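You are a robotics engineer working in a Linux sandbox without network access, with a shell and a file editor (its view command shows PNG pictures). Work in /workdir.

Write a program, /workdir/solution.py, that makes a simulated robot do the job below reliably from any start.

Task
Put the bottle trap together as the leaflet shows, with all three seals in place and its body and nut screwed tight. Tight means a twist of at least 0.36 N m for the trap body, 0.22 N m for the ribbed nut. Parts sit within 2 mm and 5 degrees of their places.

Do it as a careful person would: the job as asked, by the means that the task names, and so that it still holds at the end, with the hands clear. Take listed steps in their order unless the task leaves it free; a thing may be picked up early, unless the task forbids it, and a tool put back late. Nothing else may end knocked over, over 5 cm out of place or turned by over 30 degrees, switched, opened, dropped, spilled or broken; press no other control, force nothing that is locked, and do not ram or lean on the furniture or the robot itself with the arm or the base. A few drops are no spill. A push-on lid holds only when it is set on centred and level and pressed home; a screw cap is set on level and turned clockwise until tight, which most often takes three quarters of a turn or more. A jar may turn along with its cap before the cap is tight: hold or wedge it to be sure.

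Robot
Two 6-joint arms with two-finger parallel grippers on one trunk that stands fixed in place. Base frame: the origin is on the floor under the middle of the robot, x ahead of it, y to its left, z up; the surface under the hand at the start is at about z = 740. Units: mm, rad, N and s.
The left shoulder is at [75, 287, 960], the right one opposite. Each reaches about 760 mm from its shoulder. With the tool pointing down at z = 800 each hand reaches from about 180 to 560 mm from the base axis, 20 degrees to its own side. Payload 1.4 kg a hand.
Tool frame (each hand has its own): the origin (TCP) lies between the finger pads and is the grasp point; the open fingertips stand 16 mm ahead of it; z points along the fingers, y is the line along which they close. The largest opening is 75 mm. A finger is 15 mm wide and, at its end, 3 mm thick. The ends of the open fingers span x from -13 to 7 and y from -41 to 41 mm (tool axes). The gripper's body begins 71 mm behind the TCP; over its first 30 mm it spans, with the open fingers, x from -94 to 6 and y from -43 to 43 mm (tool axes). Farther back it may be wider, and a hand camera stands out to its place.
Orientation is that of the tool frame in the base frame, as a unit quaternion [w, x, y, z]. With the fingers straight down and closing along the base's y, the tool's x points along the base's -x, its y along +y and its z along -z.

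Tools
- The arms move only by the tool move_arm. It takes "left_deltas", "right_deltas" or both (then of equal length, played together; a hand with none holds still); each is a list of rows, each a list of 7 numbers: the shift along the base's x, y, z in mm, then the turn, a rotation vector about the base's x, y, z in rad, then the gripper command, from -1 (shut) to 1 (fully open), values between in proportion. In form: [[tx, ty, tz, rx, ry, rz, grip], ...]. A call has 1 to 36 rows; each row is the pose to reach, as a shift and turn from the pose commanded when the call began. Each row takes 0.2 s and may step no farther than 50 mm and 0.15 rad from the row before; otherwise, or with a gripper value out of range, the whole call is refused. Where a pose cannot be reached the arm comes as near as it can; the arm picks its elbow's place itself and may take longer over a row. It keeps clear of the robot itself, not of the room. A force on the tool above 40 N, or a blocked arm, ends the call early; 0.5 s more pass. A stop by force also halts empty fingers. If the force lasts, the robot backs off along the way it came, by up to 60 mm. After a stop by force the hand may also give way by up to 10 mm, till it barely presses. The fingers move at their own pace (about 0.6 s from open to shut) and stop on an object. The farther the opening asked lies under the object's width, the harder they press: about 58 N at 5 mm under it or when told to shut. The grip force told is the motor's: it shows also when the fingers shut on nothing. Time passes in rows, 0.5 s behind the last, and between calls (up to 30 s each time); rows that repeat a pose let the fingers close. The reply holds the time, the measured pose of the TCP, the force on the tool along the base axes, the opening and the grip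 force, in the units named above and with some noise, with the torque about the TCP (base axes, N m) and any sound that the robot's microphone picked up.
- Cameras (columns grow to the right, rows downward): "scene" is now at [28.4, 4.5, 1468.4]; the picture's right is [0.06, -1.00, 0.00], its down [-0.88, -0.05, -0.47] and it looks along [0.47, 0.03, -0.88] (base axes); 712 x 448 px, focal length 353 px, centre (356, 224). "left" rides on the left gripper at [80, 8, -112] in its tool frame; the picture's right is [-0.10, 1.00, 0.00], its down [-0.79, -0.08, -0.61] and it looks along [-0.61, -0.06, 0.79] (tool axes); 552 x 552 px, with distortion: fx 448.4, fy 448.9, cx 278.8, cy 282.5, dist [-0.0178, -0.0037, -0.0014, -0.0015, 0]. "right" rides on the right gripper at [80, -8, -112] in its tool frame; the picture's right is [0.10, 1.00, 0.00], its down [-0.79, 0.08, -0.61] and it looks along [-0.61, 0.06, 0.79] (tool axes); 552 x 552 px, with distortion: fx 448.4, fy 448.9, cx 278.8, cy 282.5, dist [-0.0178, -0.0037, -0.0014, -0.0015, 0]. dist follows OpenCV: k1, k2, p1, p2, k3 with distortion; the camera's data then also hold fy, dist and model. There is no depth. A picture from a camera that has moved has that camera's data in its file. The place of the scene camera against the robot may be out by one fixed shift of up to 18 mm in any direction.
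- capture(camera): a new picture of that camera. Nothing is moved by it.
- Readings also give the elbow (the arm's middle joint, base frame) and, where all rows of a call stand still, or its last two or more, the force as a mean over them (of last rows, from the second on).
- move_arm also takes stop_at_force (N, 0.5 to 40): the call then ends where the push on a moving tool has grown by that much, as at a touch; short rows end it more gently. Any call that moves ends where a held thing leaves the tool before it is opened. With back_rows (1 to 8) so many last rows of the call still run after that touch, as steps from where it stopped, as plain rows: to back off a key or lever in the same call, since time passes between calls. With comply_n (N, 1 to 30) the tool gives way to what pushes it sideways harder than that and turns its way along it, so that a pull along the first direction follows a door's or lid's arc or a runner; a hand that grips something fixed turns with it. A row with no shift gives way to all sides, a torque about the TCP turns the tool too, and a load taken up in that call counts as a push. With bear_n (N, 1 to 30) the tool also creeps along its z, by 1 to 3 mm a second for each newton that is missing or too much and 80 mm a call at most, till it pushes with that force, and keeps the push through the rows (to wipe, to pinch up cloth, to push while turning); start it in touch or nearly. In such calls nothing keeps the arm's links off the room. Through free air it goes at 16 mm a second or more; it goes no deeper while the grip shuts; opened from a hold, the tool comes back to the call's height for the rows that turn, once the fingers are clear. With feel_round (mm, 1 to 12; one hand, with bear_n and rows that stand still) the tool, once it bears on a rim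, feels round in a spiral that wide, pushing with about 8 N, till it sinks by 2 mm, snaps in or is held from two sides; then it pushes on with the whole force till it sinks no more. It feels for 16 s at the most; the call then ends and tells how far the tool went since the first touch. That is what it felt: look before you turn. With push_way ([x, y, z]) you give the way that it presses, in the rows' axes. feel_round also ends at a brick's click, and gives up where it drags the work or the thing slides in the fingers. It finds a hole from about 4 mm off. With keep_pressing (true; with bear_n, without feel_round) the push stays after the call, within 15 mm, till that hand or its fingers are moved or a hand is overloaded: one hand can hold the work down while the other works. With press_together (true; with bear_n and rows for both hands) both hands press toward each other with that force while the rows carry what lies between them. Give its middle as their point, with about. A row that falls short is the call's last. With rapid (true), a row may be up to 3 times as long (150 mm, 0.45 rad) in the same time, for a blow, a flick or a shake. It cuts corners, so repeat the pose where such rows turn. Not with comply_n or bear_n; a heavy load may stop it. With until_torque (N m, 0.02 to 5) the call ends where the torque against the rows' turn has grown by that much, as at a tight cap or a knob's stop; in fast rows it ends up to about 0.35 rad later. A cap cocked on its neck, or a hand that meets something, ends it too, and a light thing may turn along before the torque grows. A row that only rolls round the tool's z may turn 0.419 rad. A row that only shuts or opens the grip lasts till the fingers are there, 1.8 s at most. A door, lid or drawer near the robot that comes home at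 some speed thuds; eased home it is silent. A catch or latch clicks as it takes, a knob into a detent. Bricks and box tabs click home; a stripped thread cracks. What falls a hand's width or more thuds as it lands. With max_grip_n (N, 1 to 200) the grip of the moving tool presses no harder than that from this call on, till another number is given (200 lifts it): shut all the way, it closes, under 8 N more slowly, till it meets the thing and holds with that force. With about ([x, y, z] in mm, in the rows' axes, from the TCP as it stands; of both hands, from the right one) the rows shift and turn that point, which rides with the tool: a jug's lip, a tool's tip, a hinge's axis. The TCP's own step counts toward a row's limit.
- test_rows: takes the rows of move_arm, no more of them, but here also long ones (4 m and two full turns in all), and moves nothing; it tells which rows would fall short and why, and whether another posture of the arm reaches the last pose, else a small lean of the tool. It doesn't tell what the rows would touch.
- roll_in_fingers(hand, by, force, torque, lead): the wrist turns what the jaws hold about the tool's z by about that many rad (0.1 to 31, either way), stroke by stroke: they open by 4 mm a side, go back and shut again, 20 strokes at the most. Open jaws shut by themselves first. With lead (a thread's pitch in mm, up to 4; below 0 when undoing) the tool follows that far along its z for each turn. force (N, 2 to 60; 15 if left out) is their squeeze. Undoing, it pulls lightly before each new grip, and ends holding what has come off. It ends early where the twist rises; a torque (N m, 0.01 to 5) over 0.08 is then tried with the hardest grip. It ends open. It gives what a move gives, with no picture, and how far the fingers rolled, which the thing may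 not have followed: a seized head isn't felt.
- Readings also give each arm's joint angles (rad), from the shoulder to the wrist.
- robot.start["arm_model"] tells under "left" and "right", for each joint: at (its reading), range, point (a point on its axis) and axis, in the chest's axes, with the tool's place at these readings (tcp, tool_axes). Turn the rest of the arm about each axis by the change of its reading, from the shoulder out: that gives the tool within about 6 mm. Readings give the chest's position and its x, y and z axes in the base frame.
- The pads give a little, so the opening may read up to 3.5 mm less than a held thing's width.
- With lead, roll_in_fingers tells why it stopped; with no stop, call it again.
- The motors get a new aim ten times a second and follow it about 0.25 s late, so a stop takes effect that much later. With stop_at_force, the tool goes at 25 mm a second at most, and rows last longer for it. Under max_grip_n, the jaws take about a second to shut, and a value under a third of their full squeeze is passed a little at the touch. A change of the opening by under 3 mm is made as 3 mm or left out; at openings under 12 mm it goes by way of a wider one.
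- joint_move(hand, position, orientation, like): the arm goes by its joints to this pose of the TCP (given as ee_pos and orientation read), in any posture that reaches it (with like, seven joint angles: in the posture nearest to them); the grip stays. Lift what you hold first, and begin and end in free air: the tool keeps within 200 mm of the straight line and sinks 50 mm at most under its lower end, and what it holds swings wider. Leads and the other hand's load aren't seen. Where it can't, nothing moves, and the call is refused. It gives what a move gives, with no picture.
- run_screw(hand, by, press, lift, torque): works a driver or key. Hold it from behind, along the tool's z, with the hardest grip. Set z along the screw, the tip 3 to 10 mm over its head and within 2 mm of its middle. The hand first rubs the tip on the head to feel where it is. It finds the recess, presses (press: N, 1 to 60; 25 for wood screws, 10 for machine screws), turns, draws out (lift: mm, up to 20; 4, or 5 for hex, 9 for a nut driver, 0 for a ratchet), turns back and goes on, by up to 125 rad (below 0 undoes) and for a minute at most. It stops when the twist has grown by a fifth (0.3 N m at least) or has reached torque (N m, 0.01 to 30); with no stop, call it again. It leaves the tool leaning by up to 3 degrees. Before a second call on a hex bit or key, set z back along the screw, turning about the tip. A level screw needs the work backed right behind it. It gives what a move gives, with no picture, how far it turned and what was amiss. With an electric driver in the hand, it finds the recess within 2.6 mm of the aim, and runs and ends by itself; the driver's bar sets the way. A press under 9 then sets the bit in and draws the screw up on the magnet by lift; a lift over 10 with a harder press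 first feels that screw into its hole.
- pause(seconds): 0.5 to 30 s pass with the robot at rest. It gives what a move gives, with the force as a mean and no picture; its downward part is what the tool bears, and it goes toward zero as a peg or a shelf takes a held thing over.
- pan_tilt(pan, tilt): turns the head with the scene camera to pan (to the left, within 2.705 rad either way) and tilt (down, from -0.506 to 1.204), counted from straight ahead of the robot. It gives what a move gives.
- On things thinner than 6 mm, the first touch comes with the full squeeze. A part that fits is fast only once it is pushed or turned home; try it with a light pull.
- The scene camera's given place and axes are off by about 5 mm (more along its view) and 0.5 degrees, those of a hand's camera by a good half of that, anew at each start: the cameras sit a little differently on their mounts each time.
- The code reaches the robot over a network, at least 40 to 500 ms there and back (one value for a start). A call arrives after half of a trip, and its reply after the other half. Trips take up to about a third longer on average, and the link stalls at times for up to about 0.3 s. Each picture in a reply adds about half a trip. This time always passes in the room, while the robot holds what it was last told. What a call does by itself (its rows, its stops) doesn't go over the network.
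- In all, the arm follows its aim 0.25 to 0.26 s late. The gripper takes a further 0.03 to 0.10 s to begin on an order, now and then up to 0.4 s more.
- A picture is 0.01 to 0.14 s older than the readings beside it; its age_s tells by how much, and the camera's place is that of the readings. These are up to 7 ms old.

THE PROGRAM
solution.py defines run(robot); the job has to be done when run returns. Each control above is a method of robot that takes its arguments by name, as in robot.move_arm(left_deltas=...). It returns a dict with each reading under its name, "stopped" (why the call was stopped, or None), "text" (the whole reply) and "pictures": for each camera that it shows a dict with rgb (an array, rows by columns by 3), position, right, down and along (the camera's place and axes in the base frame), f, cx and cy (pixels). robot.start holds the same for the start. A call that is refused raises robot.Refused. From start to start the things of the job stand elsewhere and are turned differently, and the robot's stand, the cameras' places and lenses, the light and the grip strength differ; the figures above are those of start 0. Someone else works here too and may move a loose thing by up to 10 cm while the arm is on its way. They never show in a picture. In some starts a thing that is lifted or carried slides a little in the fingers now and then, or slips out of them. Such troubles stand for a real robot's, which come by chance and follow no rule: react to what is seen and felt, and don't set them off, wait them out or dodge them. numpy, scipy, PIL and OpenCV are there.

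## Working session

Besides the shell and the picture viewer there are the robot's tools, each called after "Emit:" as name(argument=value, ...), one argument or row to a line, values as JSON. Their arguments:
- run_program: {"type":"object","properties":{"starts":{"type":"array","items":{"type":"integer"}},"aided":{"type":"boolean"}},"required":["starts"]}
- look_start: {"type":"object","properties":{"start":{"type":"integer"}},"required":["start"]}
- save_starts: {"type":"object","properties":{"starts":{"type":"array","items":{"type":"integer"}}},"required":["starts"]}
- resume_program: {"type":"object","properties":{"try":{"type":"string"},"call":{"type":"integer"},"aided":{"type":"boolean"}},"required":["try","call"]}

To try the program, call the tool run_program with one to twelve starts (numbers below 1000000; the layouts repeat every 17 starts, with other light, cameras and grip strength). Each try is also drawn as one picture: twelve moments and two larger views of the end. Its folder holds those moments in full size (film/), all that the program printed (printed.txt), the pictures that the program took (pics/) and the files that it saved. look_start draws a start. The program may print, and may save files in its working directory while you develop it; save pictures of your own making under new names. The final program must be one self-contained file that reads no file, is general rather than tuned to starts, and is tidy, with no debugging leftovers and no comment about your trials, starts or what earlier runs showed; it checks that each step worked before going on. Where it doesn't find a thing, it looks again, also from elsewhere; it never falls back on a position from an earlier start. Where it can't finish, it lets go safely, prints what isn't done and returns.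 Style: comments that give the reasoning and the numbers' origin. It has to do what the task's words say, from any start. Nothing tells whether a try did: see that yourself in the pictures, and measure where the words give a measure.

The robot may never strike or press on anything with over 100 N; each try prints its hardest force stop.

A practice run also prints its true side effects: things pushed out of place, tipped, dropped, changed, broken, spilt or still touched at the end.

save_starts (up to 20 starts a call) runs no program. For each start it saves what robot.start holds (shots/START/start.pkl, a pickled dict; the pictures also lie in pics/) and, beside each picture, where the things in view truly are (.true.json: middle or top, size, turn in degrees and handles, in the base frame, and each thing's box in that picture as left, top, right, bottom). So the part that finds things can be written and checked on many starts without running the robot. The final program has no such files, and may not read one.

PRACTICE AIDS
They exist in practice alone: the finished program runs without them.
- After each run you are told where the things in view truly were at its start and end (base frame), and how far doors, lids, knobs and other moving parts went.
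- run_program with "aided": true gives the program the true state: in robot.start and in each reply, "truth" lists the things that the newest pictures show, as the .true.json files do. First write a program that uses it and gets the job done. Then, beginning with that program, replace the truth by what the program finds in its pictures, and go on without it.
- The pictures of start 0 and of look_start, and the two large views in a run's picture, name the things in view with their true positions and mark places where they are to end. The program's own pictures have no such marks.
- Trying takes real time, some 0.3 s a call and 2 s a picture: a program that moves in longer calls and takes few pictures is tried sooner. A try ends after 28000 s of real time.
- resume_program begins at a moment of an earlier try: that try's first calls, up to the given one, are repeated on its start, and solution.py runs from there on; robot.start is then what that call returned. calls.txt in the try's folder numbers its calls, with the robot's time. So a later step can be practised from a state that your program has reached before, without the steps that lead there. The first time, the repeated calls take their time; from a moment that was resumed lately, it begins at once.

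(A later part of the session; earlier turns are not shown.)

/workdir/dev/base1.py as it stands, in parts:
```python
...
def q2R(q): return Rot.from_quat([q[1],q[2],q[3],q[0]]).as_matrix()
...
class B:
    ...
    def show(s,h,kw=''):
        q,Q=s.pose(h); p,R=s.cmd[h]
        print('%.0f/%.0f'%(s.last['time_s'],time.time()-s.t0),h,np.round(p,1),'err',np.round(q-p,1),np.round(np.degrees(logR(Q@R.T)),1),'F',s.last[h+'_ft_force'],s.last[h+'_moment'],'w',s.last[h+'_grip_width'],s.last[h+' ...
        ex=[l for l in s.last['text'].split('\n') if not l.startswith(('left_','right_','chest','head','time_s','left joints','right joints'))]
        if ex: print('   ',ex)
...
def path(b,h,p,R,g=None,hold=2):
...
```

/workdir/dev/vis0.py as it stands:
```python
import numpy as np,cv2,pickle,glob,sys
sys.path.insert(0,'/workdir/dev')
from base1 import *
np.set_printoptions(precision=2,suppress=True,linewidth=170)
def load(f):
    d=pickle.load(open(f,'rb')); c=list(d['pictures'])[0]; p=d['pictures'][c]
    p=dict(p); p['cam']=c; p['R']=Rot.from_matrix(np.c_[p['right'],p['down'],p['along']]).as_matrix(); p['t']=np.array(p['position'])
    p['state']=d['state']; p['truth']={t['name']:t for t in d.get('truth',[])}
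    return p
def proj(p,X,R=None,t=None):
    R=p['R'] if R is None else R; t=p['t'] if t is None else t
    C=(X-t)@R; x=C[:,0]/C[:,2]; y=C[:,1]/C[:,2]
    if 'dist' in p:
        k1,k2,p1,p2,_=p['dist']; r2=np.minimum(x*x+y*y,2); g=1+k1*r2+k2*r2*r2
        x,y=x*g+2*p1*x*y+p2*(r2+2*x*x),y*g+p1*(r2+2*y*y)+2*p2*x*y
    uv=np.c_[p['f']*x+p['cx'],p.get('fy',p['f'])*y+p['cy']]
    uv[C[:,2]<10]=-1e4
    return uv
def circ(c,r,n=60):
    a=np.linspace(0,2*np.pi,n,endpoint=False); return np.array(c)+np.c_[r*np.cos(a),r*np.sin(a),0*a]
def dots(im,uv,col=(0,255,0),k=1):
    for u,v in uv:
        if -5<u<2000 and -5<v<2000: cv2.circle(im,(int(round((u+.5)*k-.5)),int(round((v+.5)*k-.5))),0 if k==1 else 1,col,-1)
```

View /workdir/pics/a.png

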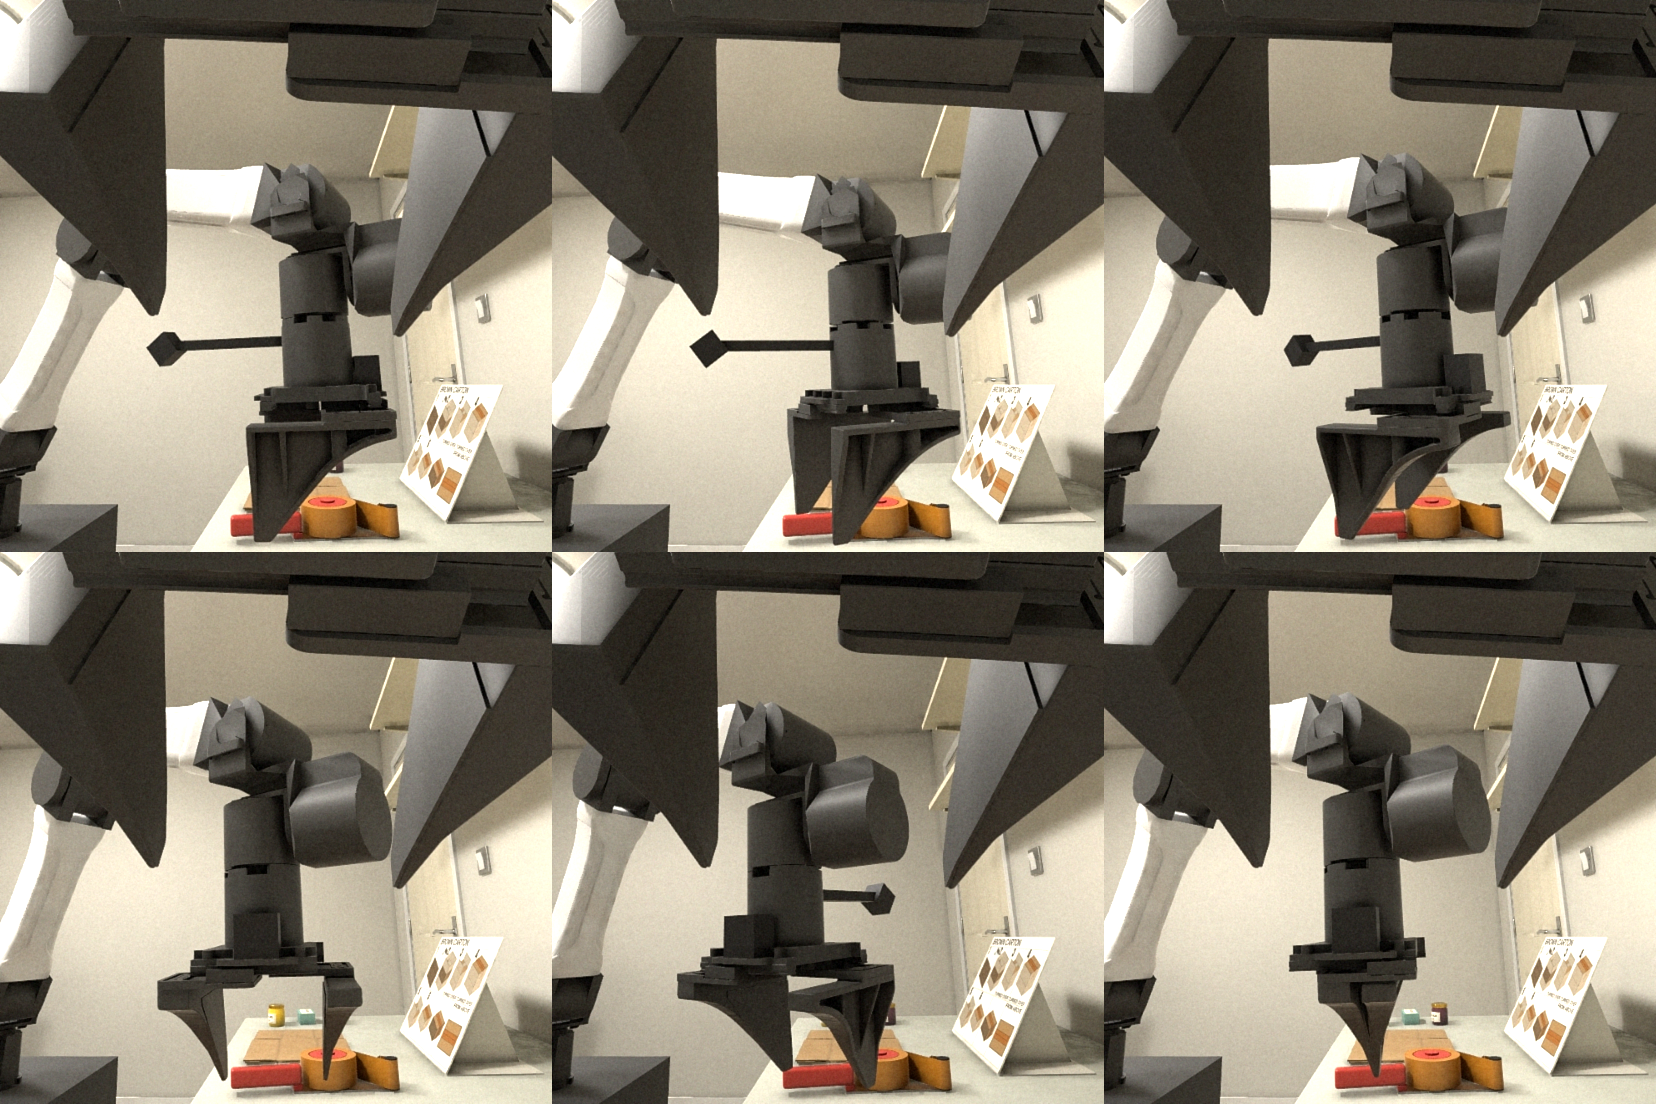

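View /workdir/pics/b.png

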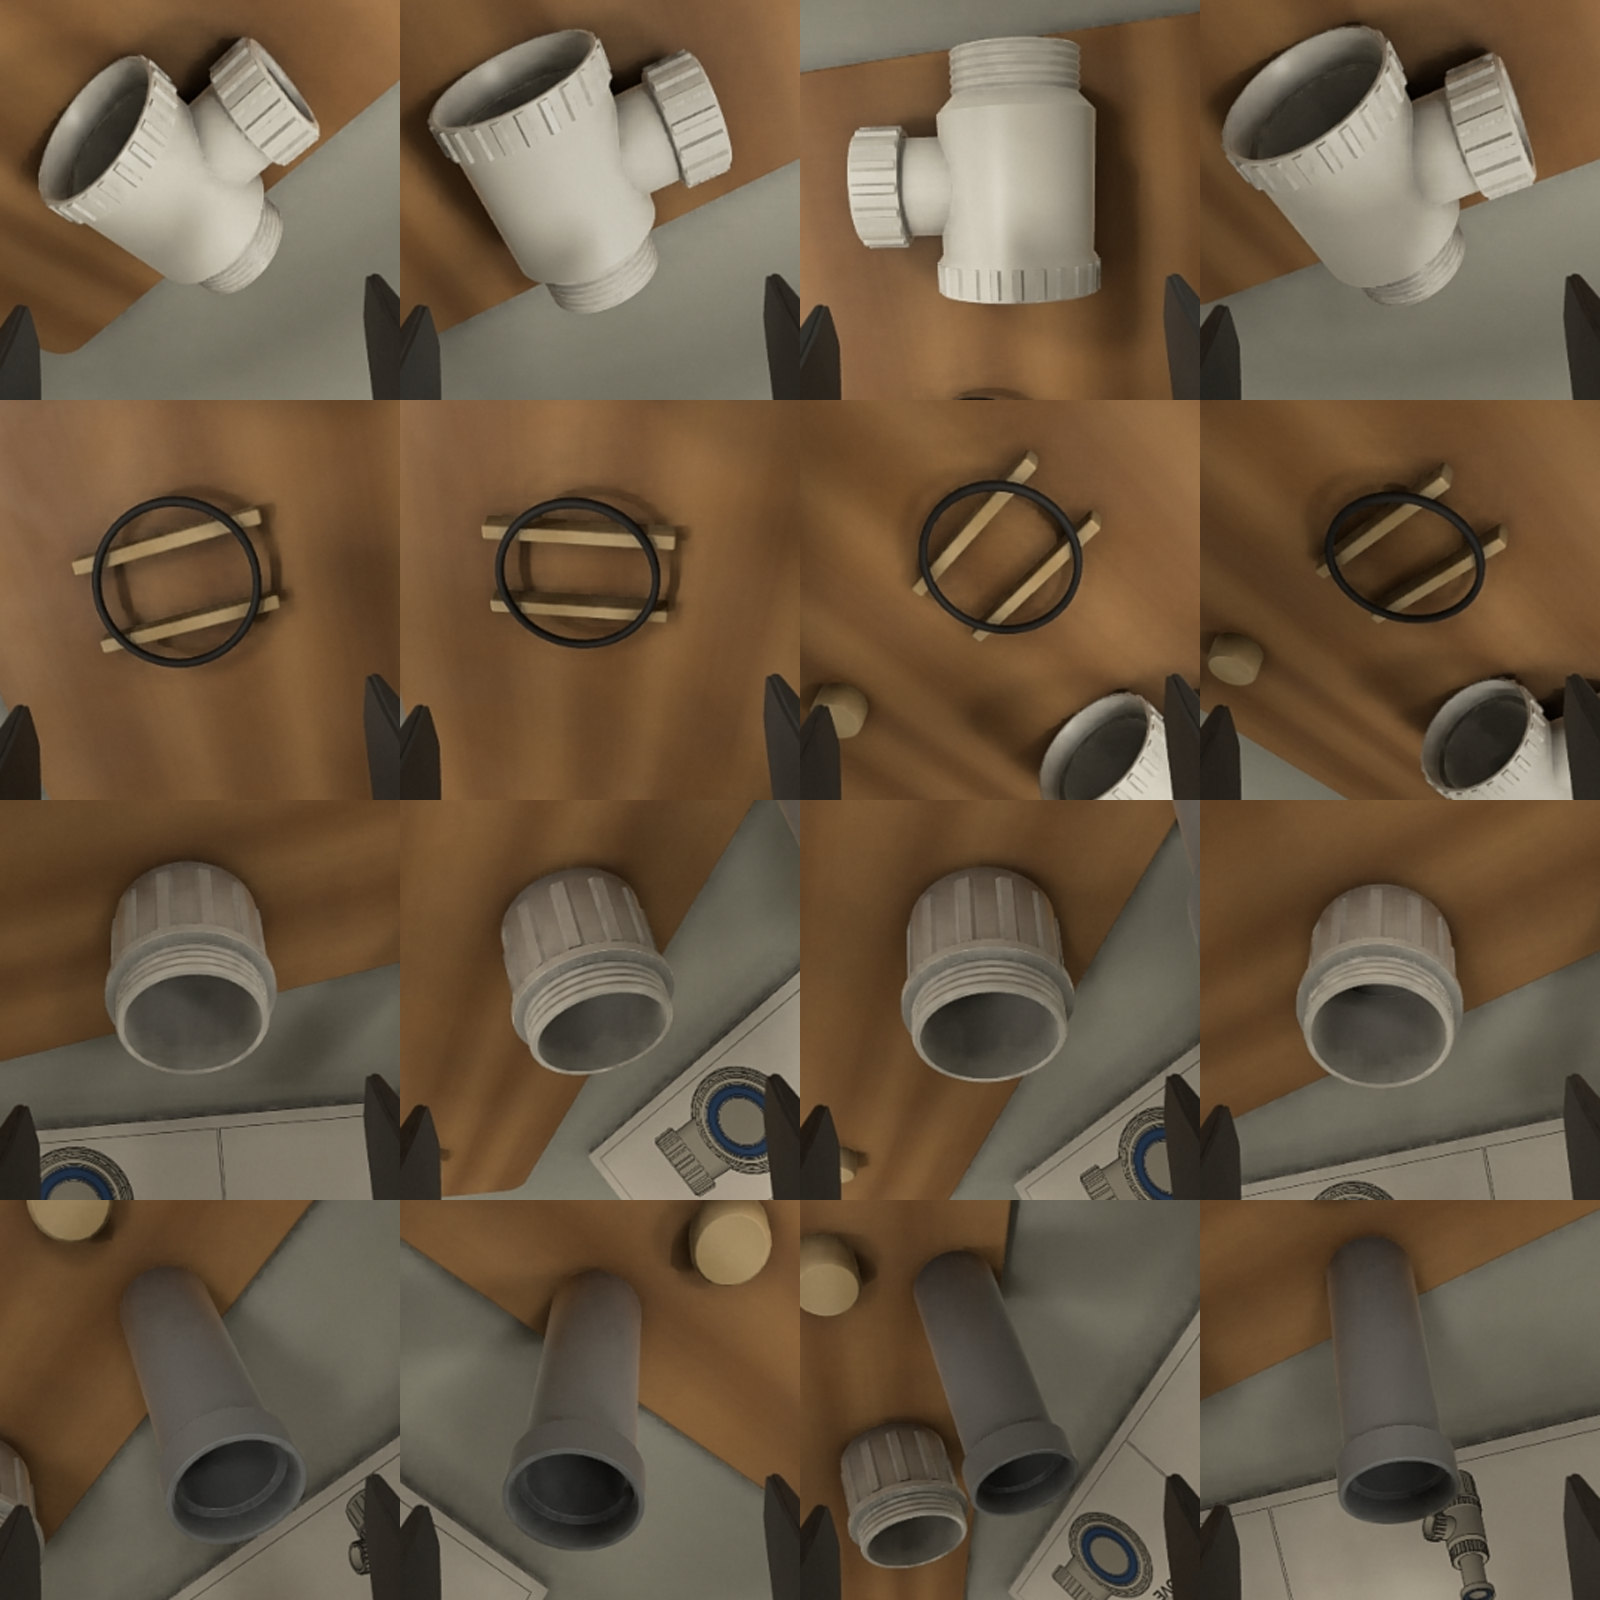

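View /workdir/pics/c.png

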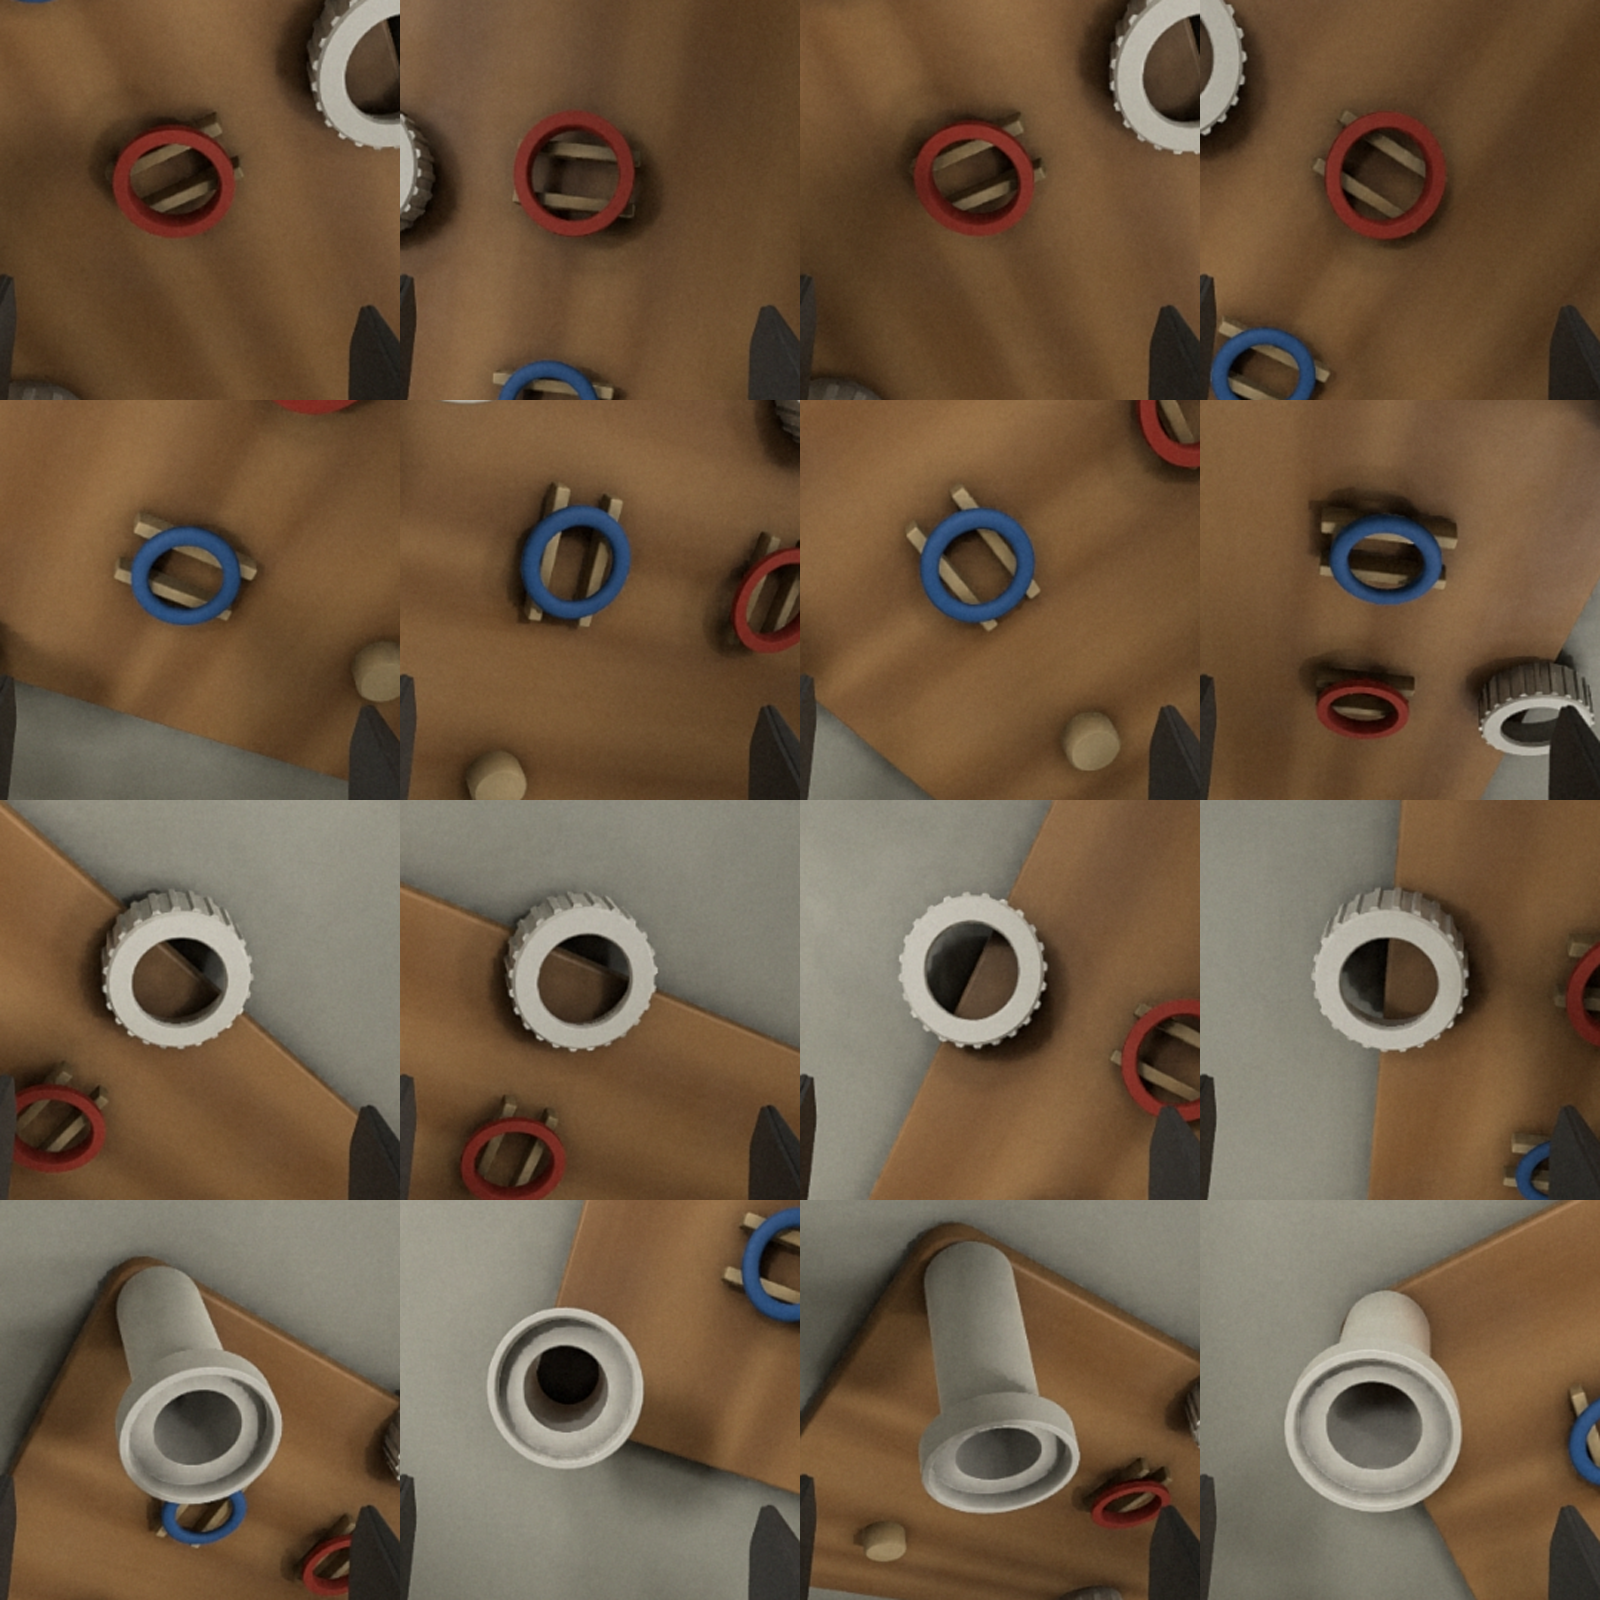

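```bash
cd /workdir; python3 - <<'EOF'
import sys; sys.path.insert(0,'/workdir/dev')
from vis0 import *
fs=sorted(glob.glob('runs/006_start12/cap_*other.pkl'))
out=[]
def rect(p,T,ax,off,us,vs):
    U,V=np.meshgrid(us,vs); X=np.zeros(U.shape+(3,))
    X[...,ax[0]]=U; X[...,ax[1]]=V; X[...,ax[2]]=off
    uv=proj(p,X.reshape(-1,3)@T[1].T+T[0]).reshape(U.shape+(2,)).astype(np.float32)
    im=cv2.remap(p['rgb'],uv[...,0],uv[...,1],cv2.INTER_CUBIC)
    im=np.clip(255*(im/130.)**0.7,0,255).astype(np.uint8).copy()
    for i,u in enumerate(us):
        if abs(u/20-round(u/20))<1e-6: im[::4,i]=(255,0,0); cv2.putText(im,'%d'%u,(i+2,12),0,.4,(0,0,255))
    for i,v in enumerate(vs):
        if abs(v/20-round(v/20))<1e-6: im[i,::4]=(255,0,0); cv2.putText(im,'%d'%v,(2,i-2),0,.4,(0,0,255))
    return im
vs=np.arange(-160,60,.25)
for i,ax,off,us in ((0,(0,2,1),-45,np.arange(-120,110,.25)),(4,(1,2,0),-5,np.arange(-100,100,.25))):
    p=load(fs[i]); s=p['state']; T=(np.array(s['left_ee_pos']),q2R(s['left_orientation']))
    print(T[1].T@(p['t']-T[0]))
    out.append(rect(p,T,ax,off,us,vs))
cv2.imwrite('pics/a.png',np.hstack(out)[:,:,::-1])
EOF
```

```text
[ -36.08 -379.51  -86.22]
[-380.48   29.59  -94.03]
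```

View /workdir/pics/a.png

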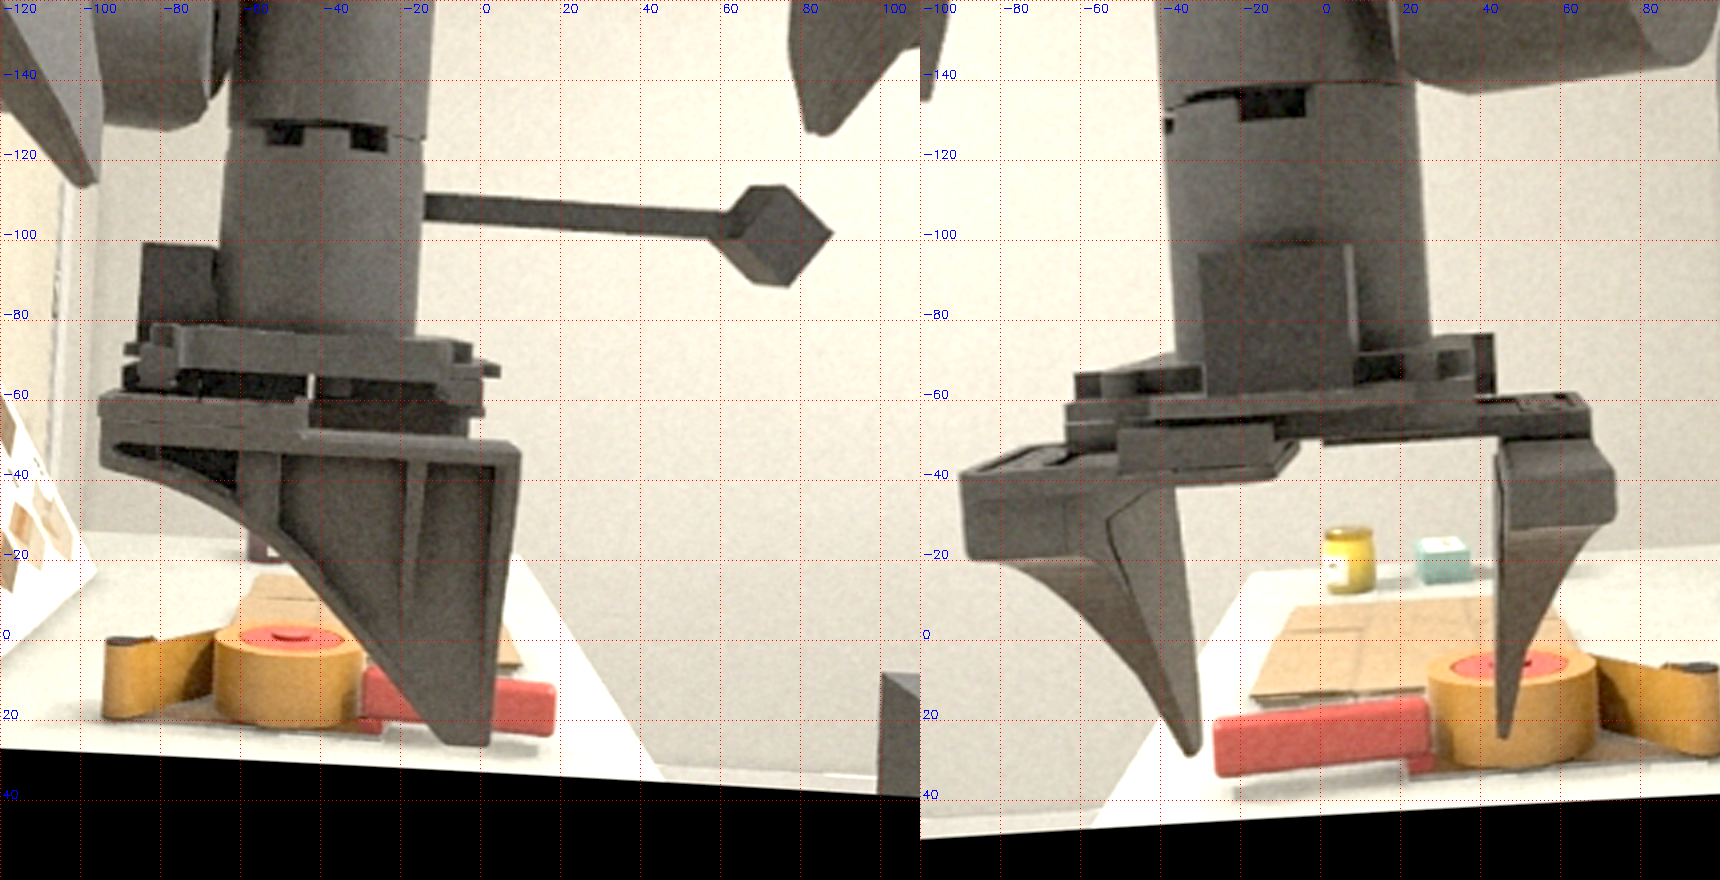

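```bash
mkdir -p /workdir/src; cd /workdir; python3 - <<'EOF'
import sys; sys.path.insert(0,'/workdir/dev')
from vis0 import *
# finger silhouettes by stereo between openings, in a virtual camera whose u axis is the tool's y
for h in ('left','right'):
    fs=sorted(glob.glob(f'runs/005_start12/cap_*_{h}_grip.pkl'))
    ims=[];ws=[]
    s=1 if h=='left' else -1
    c=np.array([80,8*s,-112.])
    for f in fs:
        p=load(f); st=p['state']; Rr=q2R(st[h+'_orientation']); Rc=Rr.T@p['R']; ws.append(st[h+'_grip_width'])
        ang=np.radians(np.arange(25,72,.05)); u=np.arange(-.7,.7,.001)
        A,U=np.meshgrid(ang,u,indexing='ij')
        D=np.stack([-np.sin(A),U,np.cos(A)],-1).reshape(-1,3)
        uv=proj(p,D*100+c,Rc,c).reshape(A.shape+(2,)).astype(np.float32)
        ims.append(cv2.remap(p['rgb'],uv[...,0],uv[...,1],cv2.INTER_CUBIC).astype(float).mean(2))
    print(h,ws,Rc.T.round(4))
    cv2.imwrite(f'pics/f_{h}.png',np.vstack([ims[0][:700],ims[3][:700]])*1.5)
    def edges(im,a):
        row=im[int((a-25)/.05)]; row=cv2.GaussianBlur(row[None],(0,0),1)[0]
        d=row<85; k=np.flatnonzero(d[1:]!=d[:-1]); return u[k]+.001*(85-row[k])/(row[k+1]-row[k])
    for a in (29.5,30,30.3,30.6,31,31.5,32,33,34,35,36,37,38,40,42,44,46,48,50,52):
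        print(a,[edges(im,a).round(3).tolist() for im in ims[2:4]]) if h=='left' and 0 else None
        res=[]
        E=[edges(im,a) for im in ims]
        # inner/outer edge of both fingers, tracked from the centre outwards
        for sg in (-1,1):
            for k in (0,1):
                W=[];Uu=[]
                for w,e in zip(ws[1:],E[1:]):
                    mid=-c[1]/140; e=np.sort((e-mid)*sg); e=e[e>0]
                    if len(e)>k: W.append(w/2*sg); Uu.append(e[k]*sg+mid)
                if len(W)>=3:
                    m,b=np.polyfit(W,Uu,1); r=np.abs(np.polyval([m,b],W)-Uu).max(); d=1/m
                    res.append('[%5.1f %5.1f %5.1f]%s'%(c[0]-d*np.sin(np.radians(a)),(b*d+c[1]),c[2]+d*np.cos(np.radians(a)),' ' if r<.0015 else '?'))
                else: res.append(' '*20)
        print(a,*res)
EOF
```

```text
left [0.0, 19.0, 37.1, 56.0, 75.0] [[-0.1   1.   -0.  ]
 [-0.79 -0.08 -0.61]
 [-0.61 -0.06  0.79]]
29.5 [7137.9 5466.3 -12586.8]  [13528.2 10710.8 -23881.6]  [6378.8 -5815.6 -11245.0]?                     
30 [8514.9 6394.2 -14721.7]  [13960.1 10785.3 -24153.0]  [4374.5 -3883.2 -7550.3]?                     
30.3 [8182.5 6037.1 -13977.7]  [17213.2 13128.5 -29432.0]  [8979.2 -7946.3 -15341.2]?                     
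30.6 [  4.9   0.3  15.0]  [  4.5  -1.4  15.7]  [  4.7   2.2  15.3]  [  6.0   4.0  13.1] 
31 [  3.0   1.1  16.1]  [  4.5  -2.0  13.7]  [  4.1   1.4  14.4]  [  5.8   4.5  11.5] 
31.5 [  1.6   1.2  15.9]  [  4.6  -2.3  11.0]  [  2.5   1.4  14.5]  [  5.6   5.0   9.4] 
32 [  0.2   1.2  15.8]  [  4.5  -2.8   8.8]  [  0.9   1.4  14.6]  [  5.6   5.4   7.0] 
33 [ -3.2   1.2  16.0]  [ 14.2  -0.1 -10.6]? [ -2.1   1.4  14.5]  [  5.6   6.2   2.5] 
34 [ -6.4   1.1  16.1]  [  8.5  -2.9  -5.9]? [ -5.3   1.5  14.5]  [  5.8   7.0  -2.0] 
35 [ -8.6   1.1  14.5]  [  4.8  -5.0  -4.6]  [ -7.2   1.5  12.5]  [  5.8   7.7  -6.1] 
36 [-10.0   1.2  11.9]  [ 13.0  -3.5 -19.7]? [ -9.0   1.4  10.5]  [  5.7   8.4  -9.7] 
37 [-12.0   1.2  10.1]  [  8.7  -5.9 -17.3]? [-10.8   1.4   8.5]  [  6.3   9.2 -14.2] 
38 [-13.9   1.2   8.1]  [ 10.9  -6.6 -23.6]? [-12.6   1.5   6.5]  [  6.2  10.6 -17.5] 
40 [-17.5   1.2   4.1]  [  5.3 -10.7 -23.0]  [-16.3   1.5   2.8]  [  6.4  13.4 -24.3] 
42 [-32.2  -1.4  12.7]? [-746.7 -392.7 806.1]? [-20.0   1.6  -0.9]  [ 12.2  14.0 -36.7]?
44 [-49.4  -4.5  22.0]? [-65.2 -68.7  38.4]? [-23.4   1.9  -4.9]  [  7.4  17.9 -36.8] 
46 [-29.0   0.4  -6.7]  [  5.5 -17.6 -40.0]  [-27.2   2.2  -8.5]  [ 15.7  18.5 -49.9]?
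48 [-32.1   0.3 -11.1]  [  5.7 -19.4 -45.1]  [-30.4   2.4 -12.6]  [ 26.6  15.1 -64.0]?
50 [-35.1   0.2 -15.4]  [  8.0 -20.3 -51.6]? [-33.7   2.6 -16.6]  [  8.9  23.2 -52.4]?
52 [-38.9  -0.1 -19.1]  [  8.7 -21.3 -56.3]? [-37.2   2.9 -20.5]  [  4.4  25.9 -52.9] 
right [0.0, 19.0, 37.1, 56.0, 75.0] [[ 0.1   1.    0.  ]
 [-0.79  0.08 -0.61]
 [-0.61  0.06  0.79]]
29.5 [155430.5 174062.7 -274693.0]                       [2806.1 -1383.3 -4930.4]? [93608.9 -58854.3 -165423.8] 
30 [30744.8 33811.0 -53225.0]                       [3108.0 -1481.5 -5356.7]? [-59135.9 37281.4 102453.0] 
30.3 [12132.8 13154.9 -20737.9]                       [5769.3 -2690.4 -9848.0]? [49632.4 -31266.7 -84910.8] 
30.6 [  7.1  -1.2  11.2]  [  7.7  -4.0  10.3]  [-41.5  14.1  93.5]? [ 13.2   1.0   0.9]?
31 [  5.7  -1.0  11.6]  [  7.5  -4.4   8.6]  [-38.9  12.3  85.8]? [ 11.7   1.8   1.7]?
31.5 [  4.2  -1.0  11.6]  [  7.5  -4.9   6.4]  [-41.8  12.5  86.7]? [ 10.8   2.3   1.0]?
32 [  3.1  -1.0  11.1]  [  7.5  -5.3   4.1]  [-40.6  11.4  80.9]? [ 25.1  -2.9 -24.1]?
33 [ -0.5  -1.1  12.0]  [  7.3  -6.1  -0.0]  [-41.9  10.5  75.7]? [ -1.0  12.1  12.7]?
34 [ -3.6  -1.1  12.0]  [  7.3  -6.8  -4.3]  [-40.7   8.9  66.9]? [  6.7   5.1  -3.4]?
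35 [ -5.8  -1.1  10.5]  [  7.4  -7.4  -8.3]  [-24.9   4.0  37.8]? [  7.1   5.5  -7.9] 
36 [ -7.5  -1.1   8.5]  [  7.4  -8.1 -12.1]  [-22.1   2.8  28.6]? [  8.9   5.4 -14.1] 
37 [-46.5  -4.7  55.9]? [-138.1 -41.8 177.4]? [-24.1   2.8  26.2]? [-94.5  50.3 119.6]?
38 [-89.1  -8.5 104.4]? [-266.0 -76.7 330.8]? [-27.3   3.1  25.4]? [-121.9  64.5 146.5]?
40 [-91.4  -8.2  92.3]? [-122.7 -49.2 129.6]? [-31.6   3.1  21.0]? [-232.7 124.8 260.6]?
42 [-112.8  -9.6 102.1]? [1344.1 404.2 -1515.9]? [-37.6   3.7  18.6]? [-291.4 212.3 300.4]?
44 [-145.0 -12.3 121.0]? [  8.6 -16.9 -38.0]? [-43.4   4.3  15.8]?                     
46 [-164.1 -13.8 123.8]? [342.5 105.5 -365.5]? [-52.0   5.6  15.4]? [ -1.1  28.3 -33.7]?
48 [-117.4  -9.6  65.7]? [364.1 121.1 -367.8]? [-50.7   4.7   5.7]? [  7.5  19.5 -46.7] 
50 [-49.9  -3.6  -3.0]? [659.9 253.3 -598.6]? [-32.3   0.2 -17.8]  [  7.1  21.6 -50.8] 
52 [-35.3  -2.3 -21.9]  [  6.2 -24.8 -54.4]  [-35.7   0.4 -21.6]  [  7.0  24.3 -55.0]?[ WARN:0@1.468] global loadsave.cpp:1063 imwrite_ Unsupported depth image for selected encoder is fallbacked to CV_8U.
```

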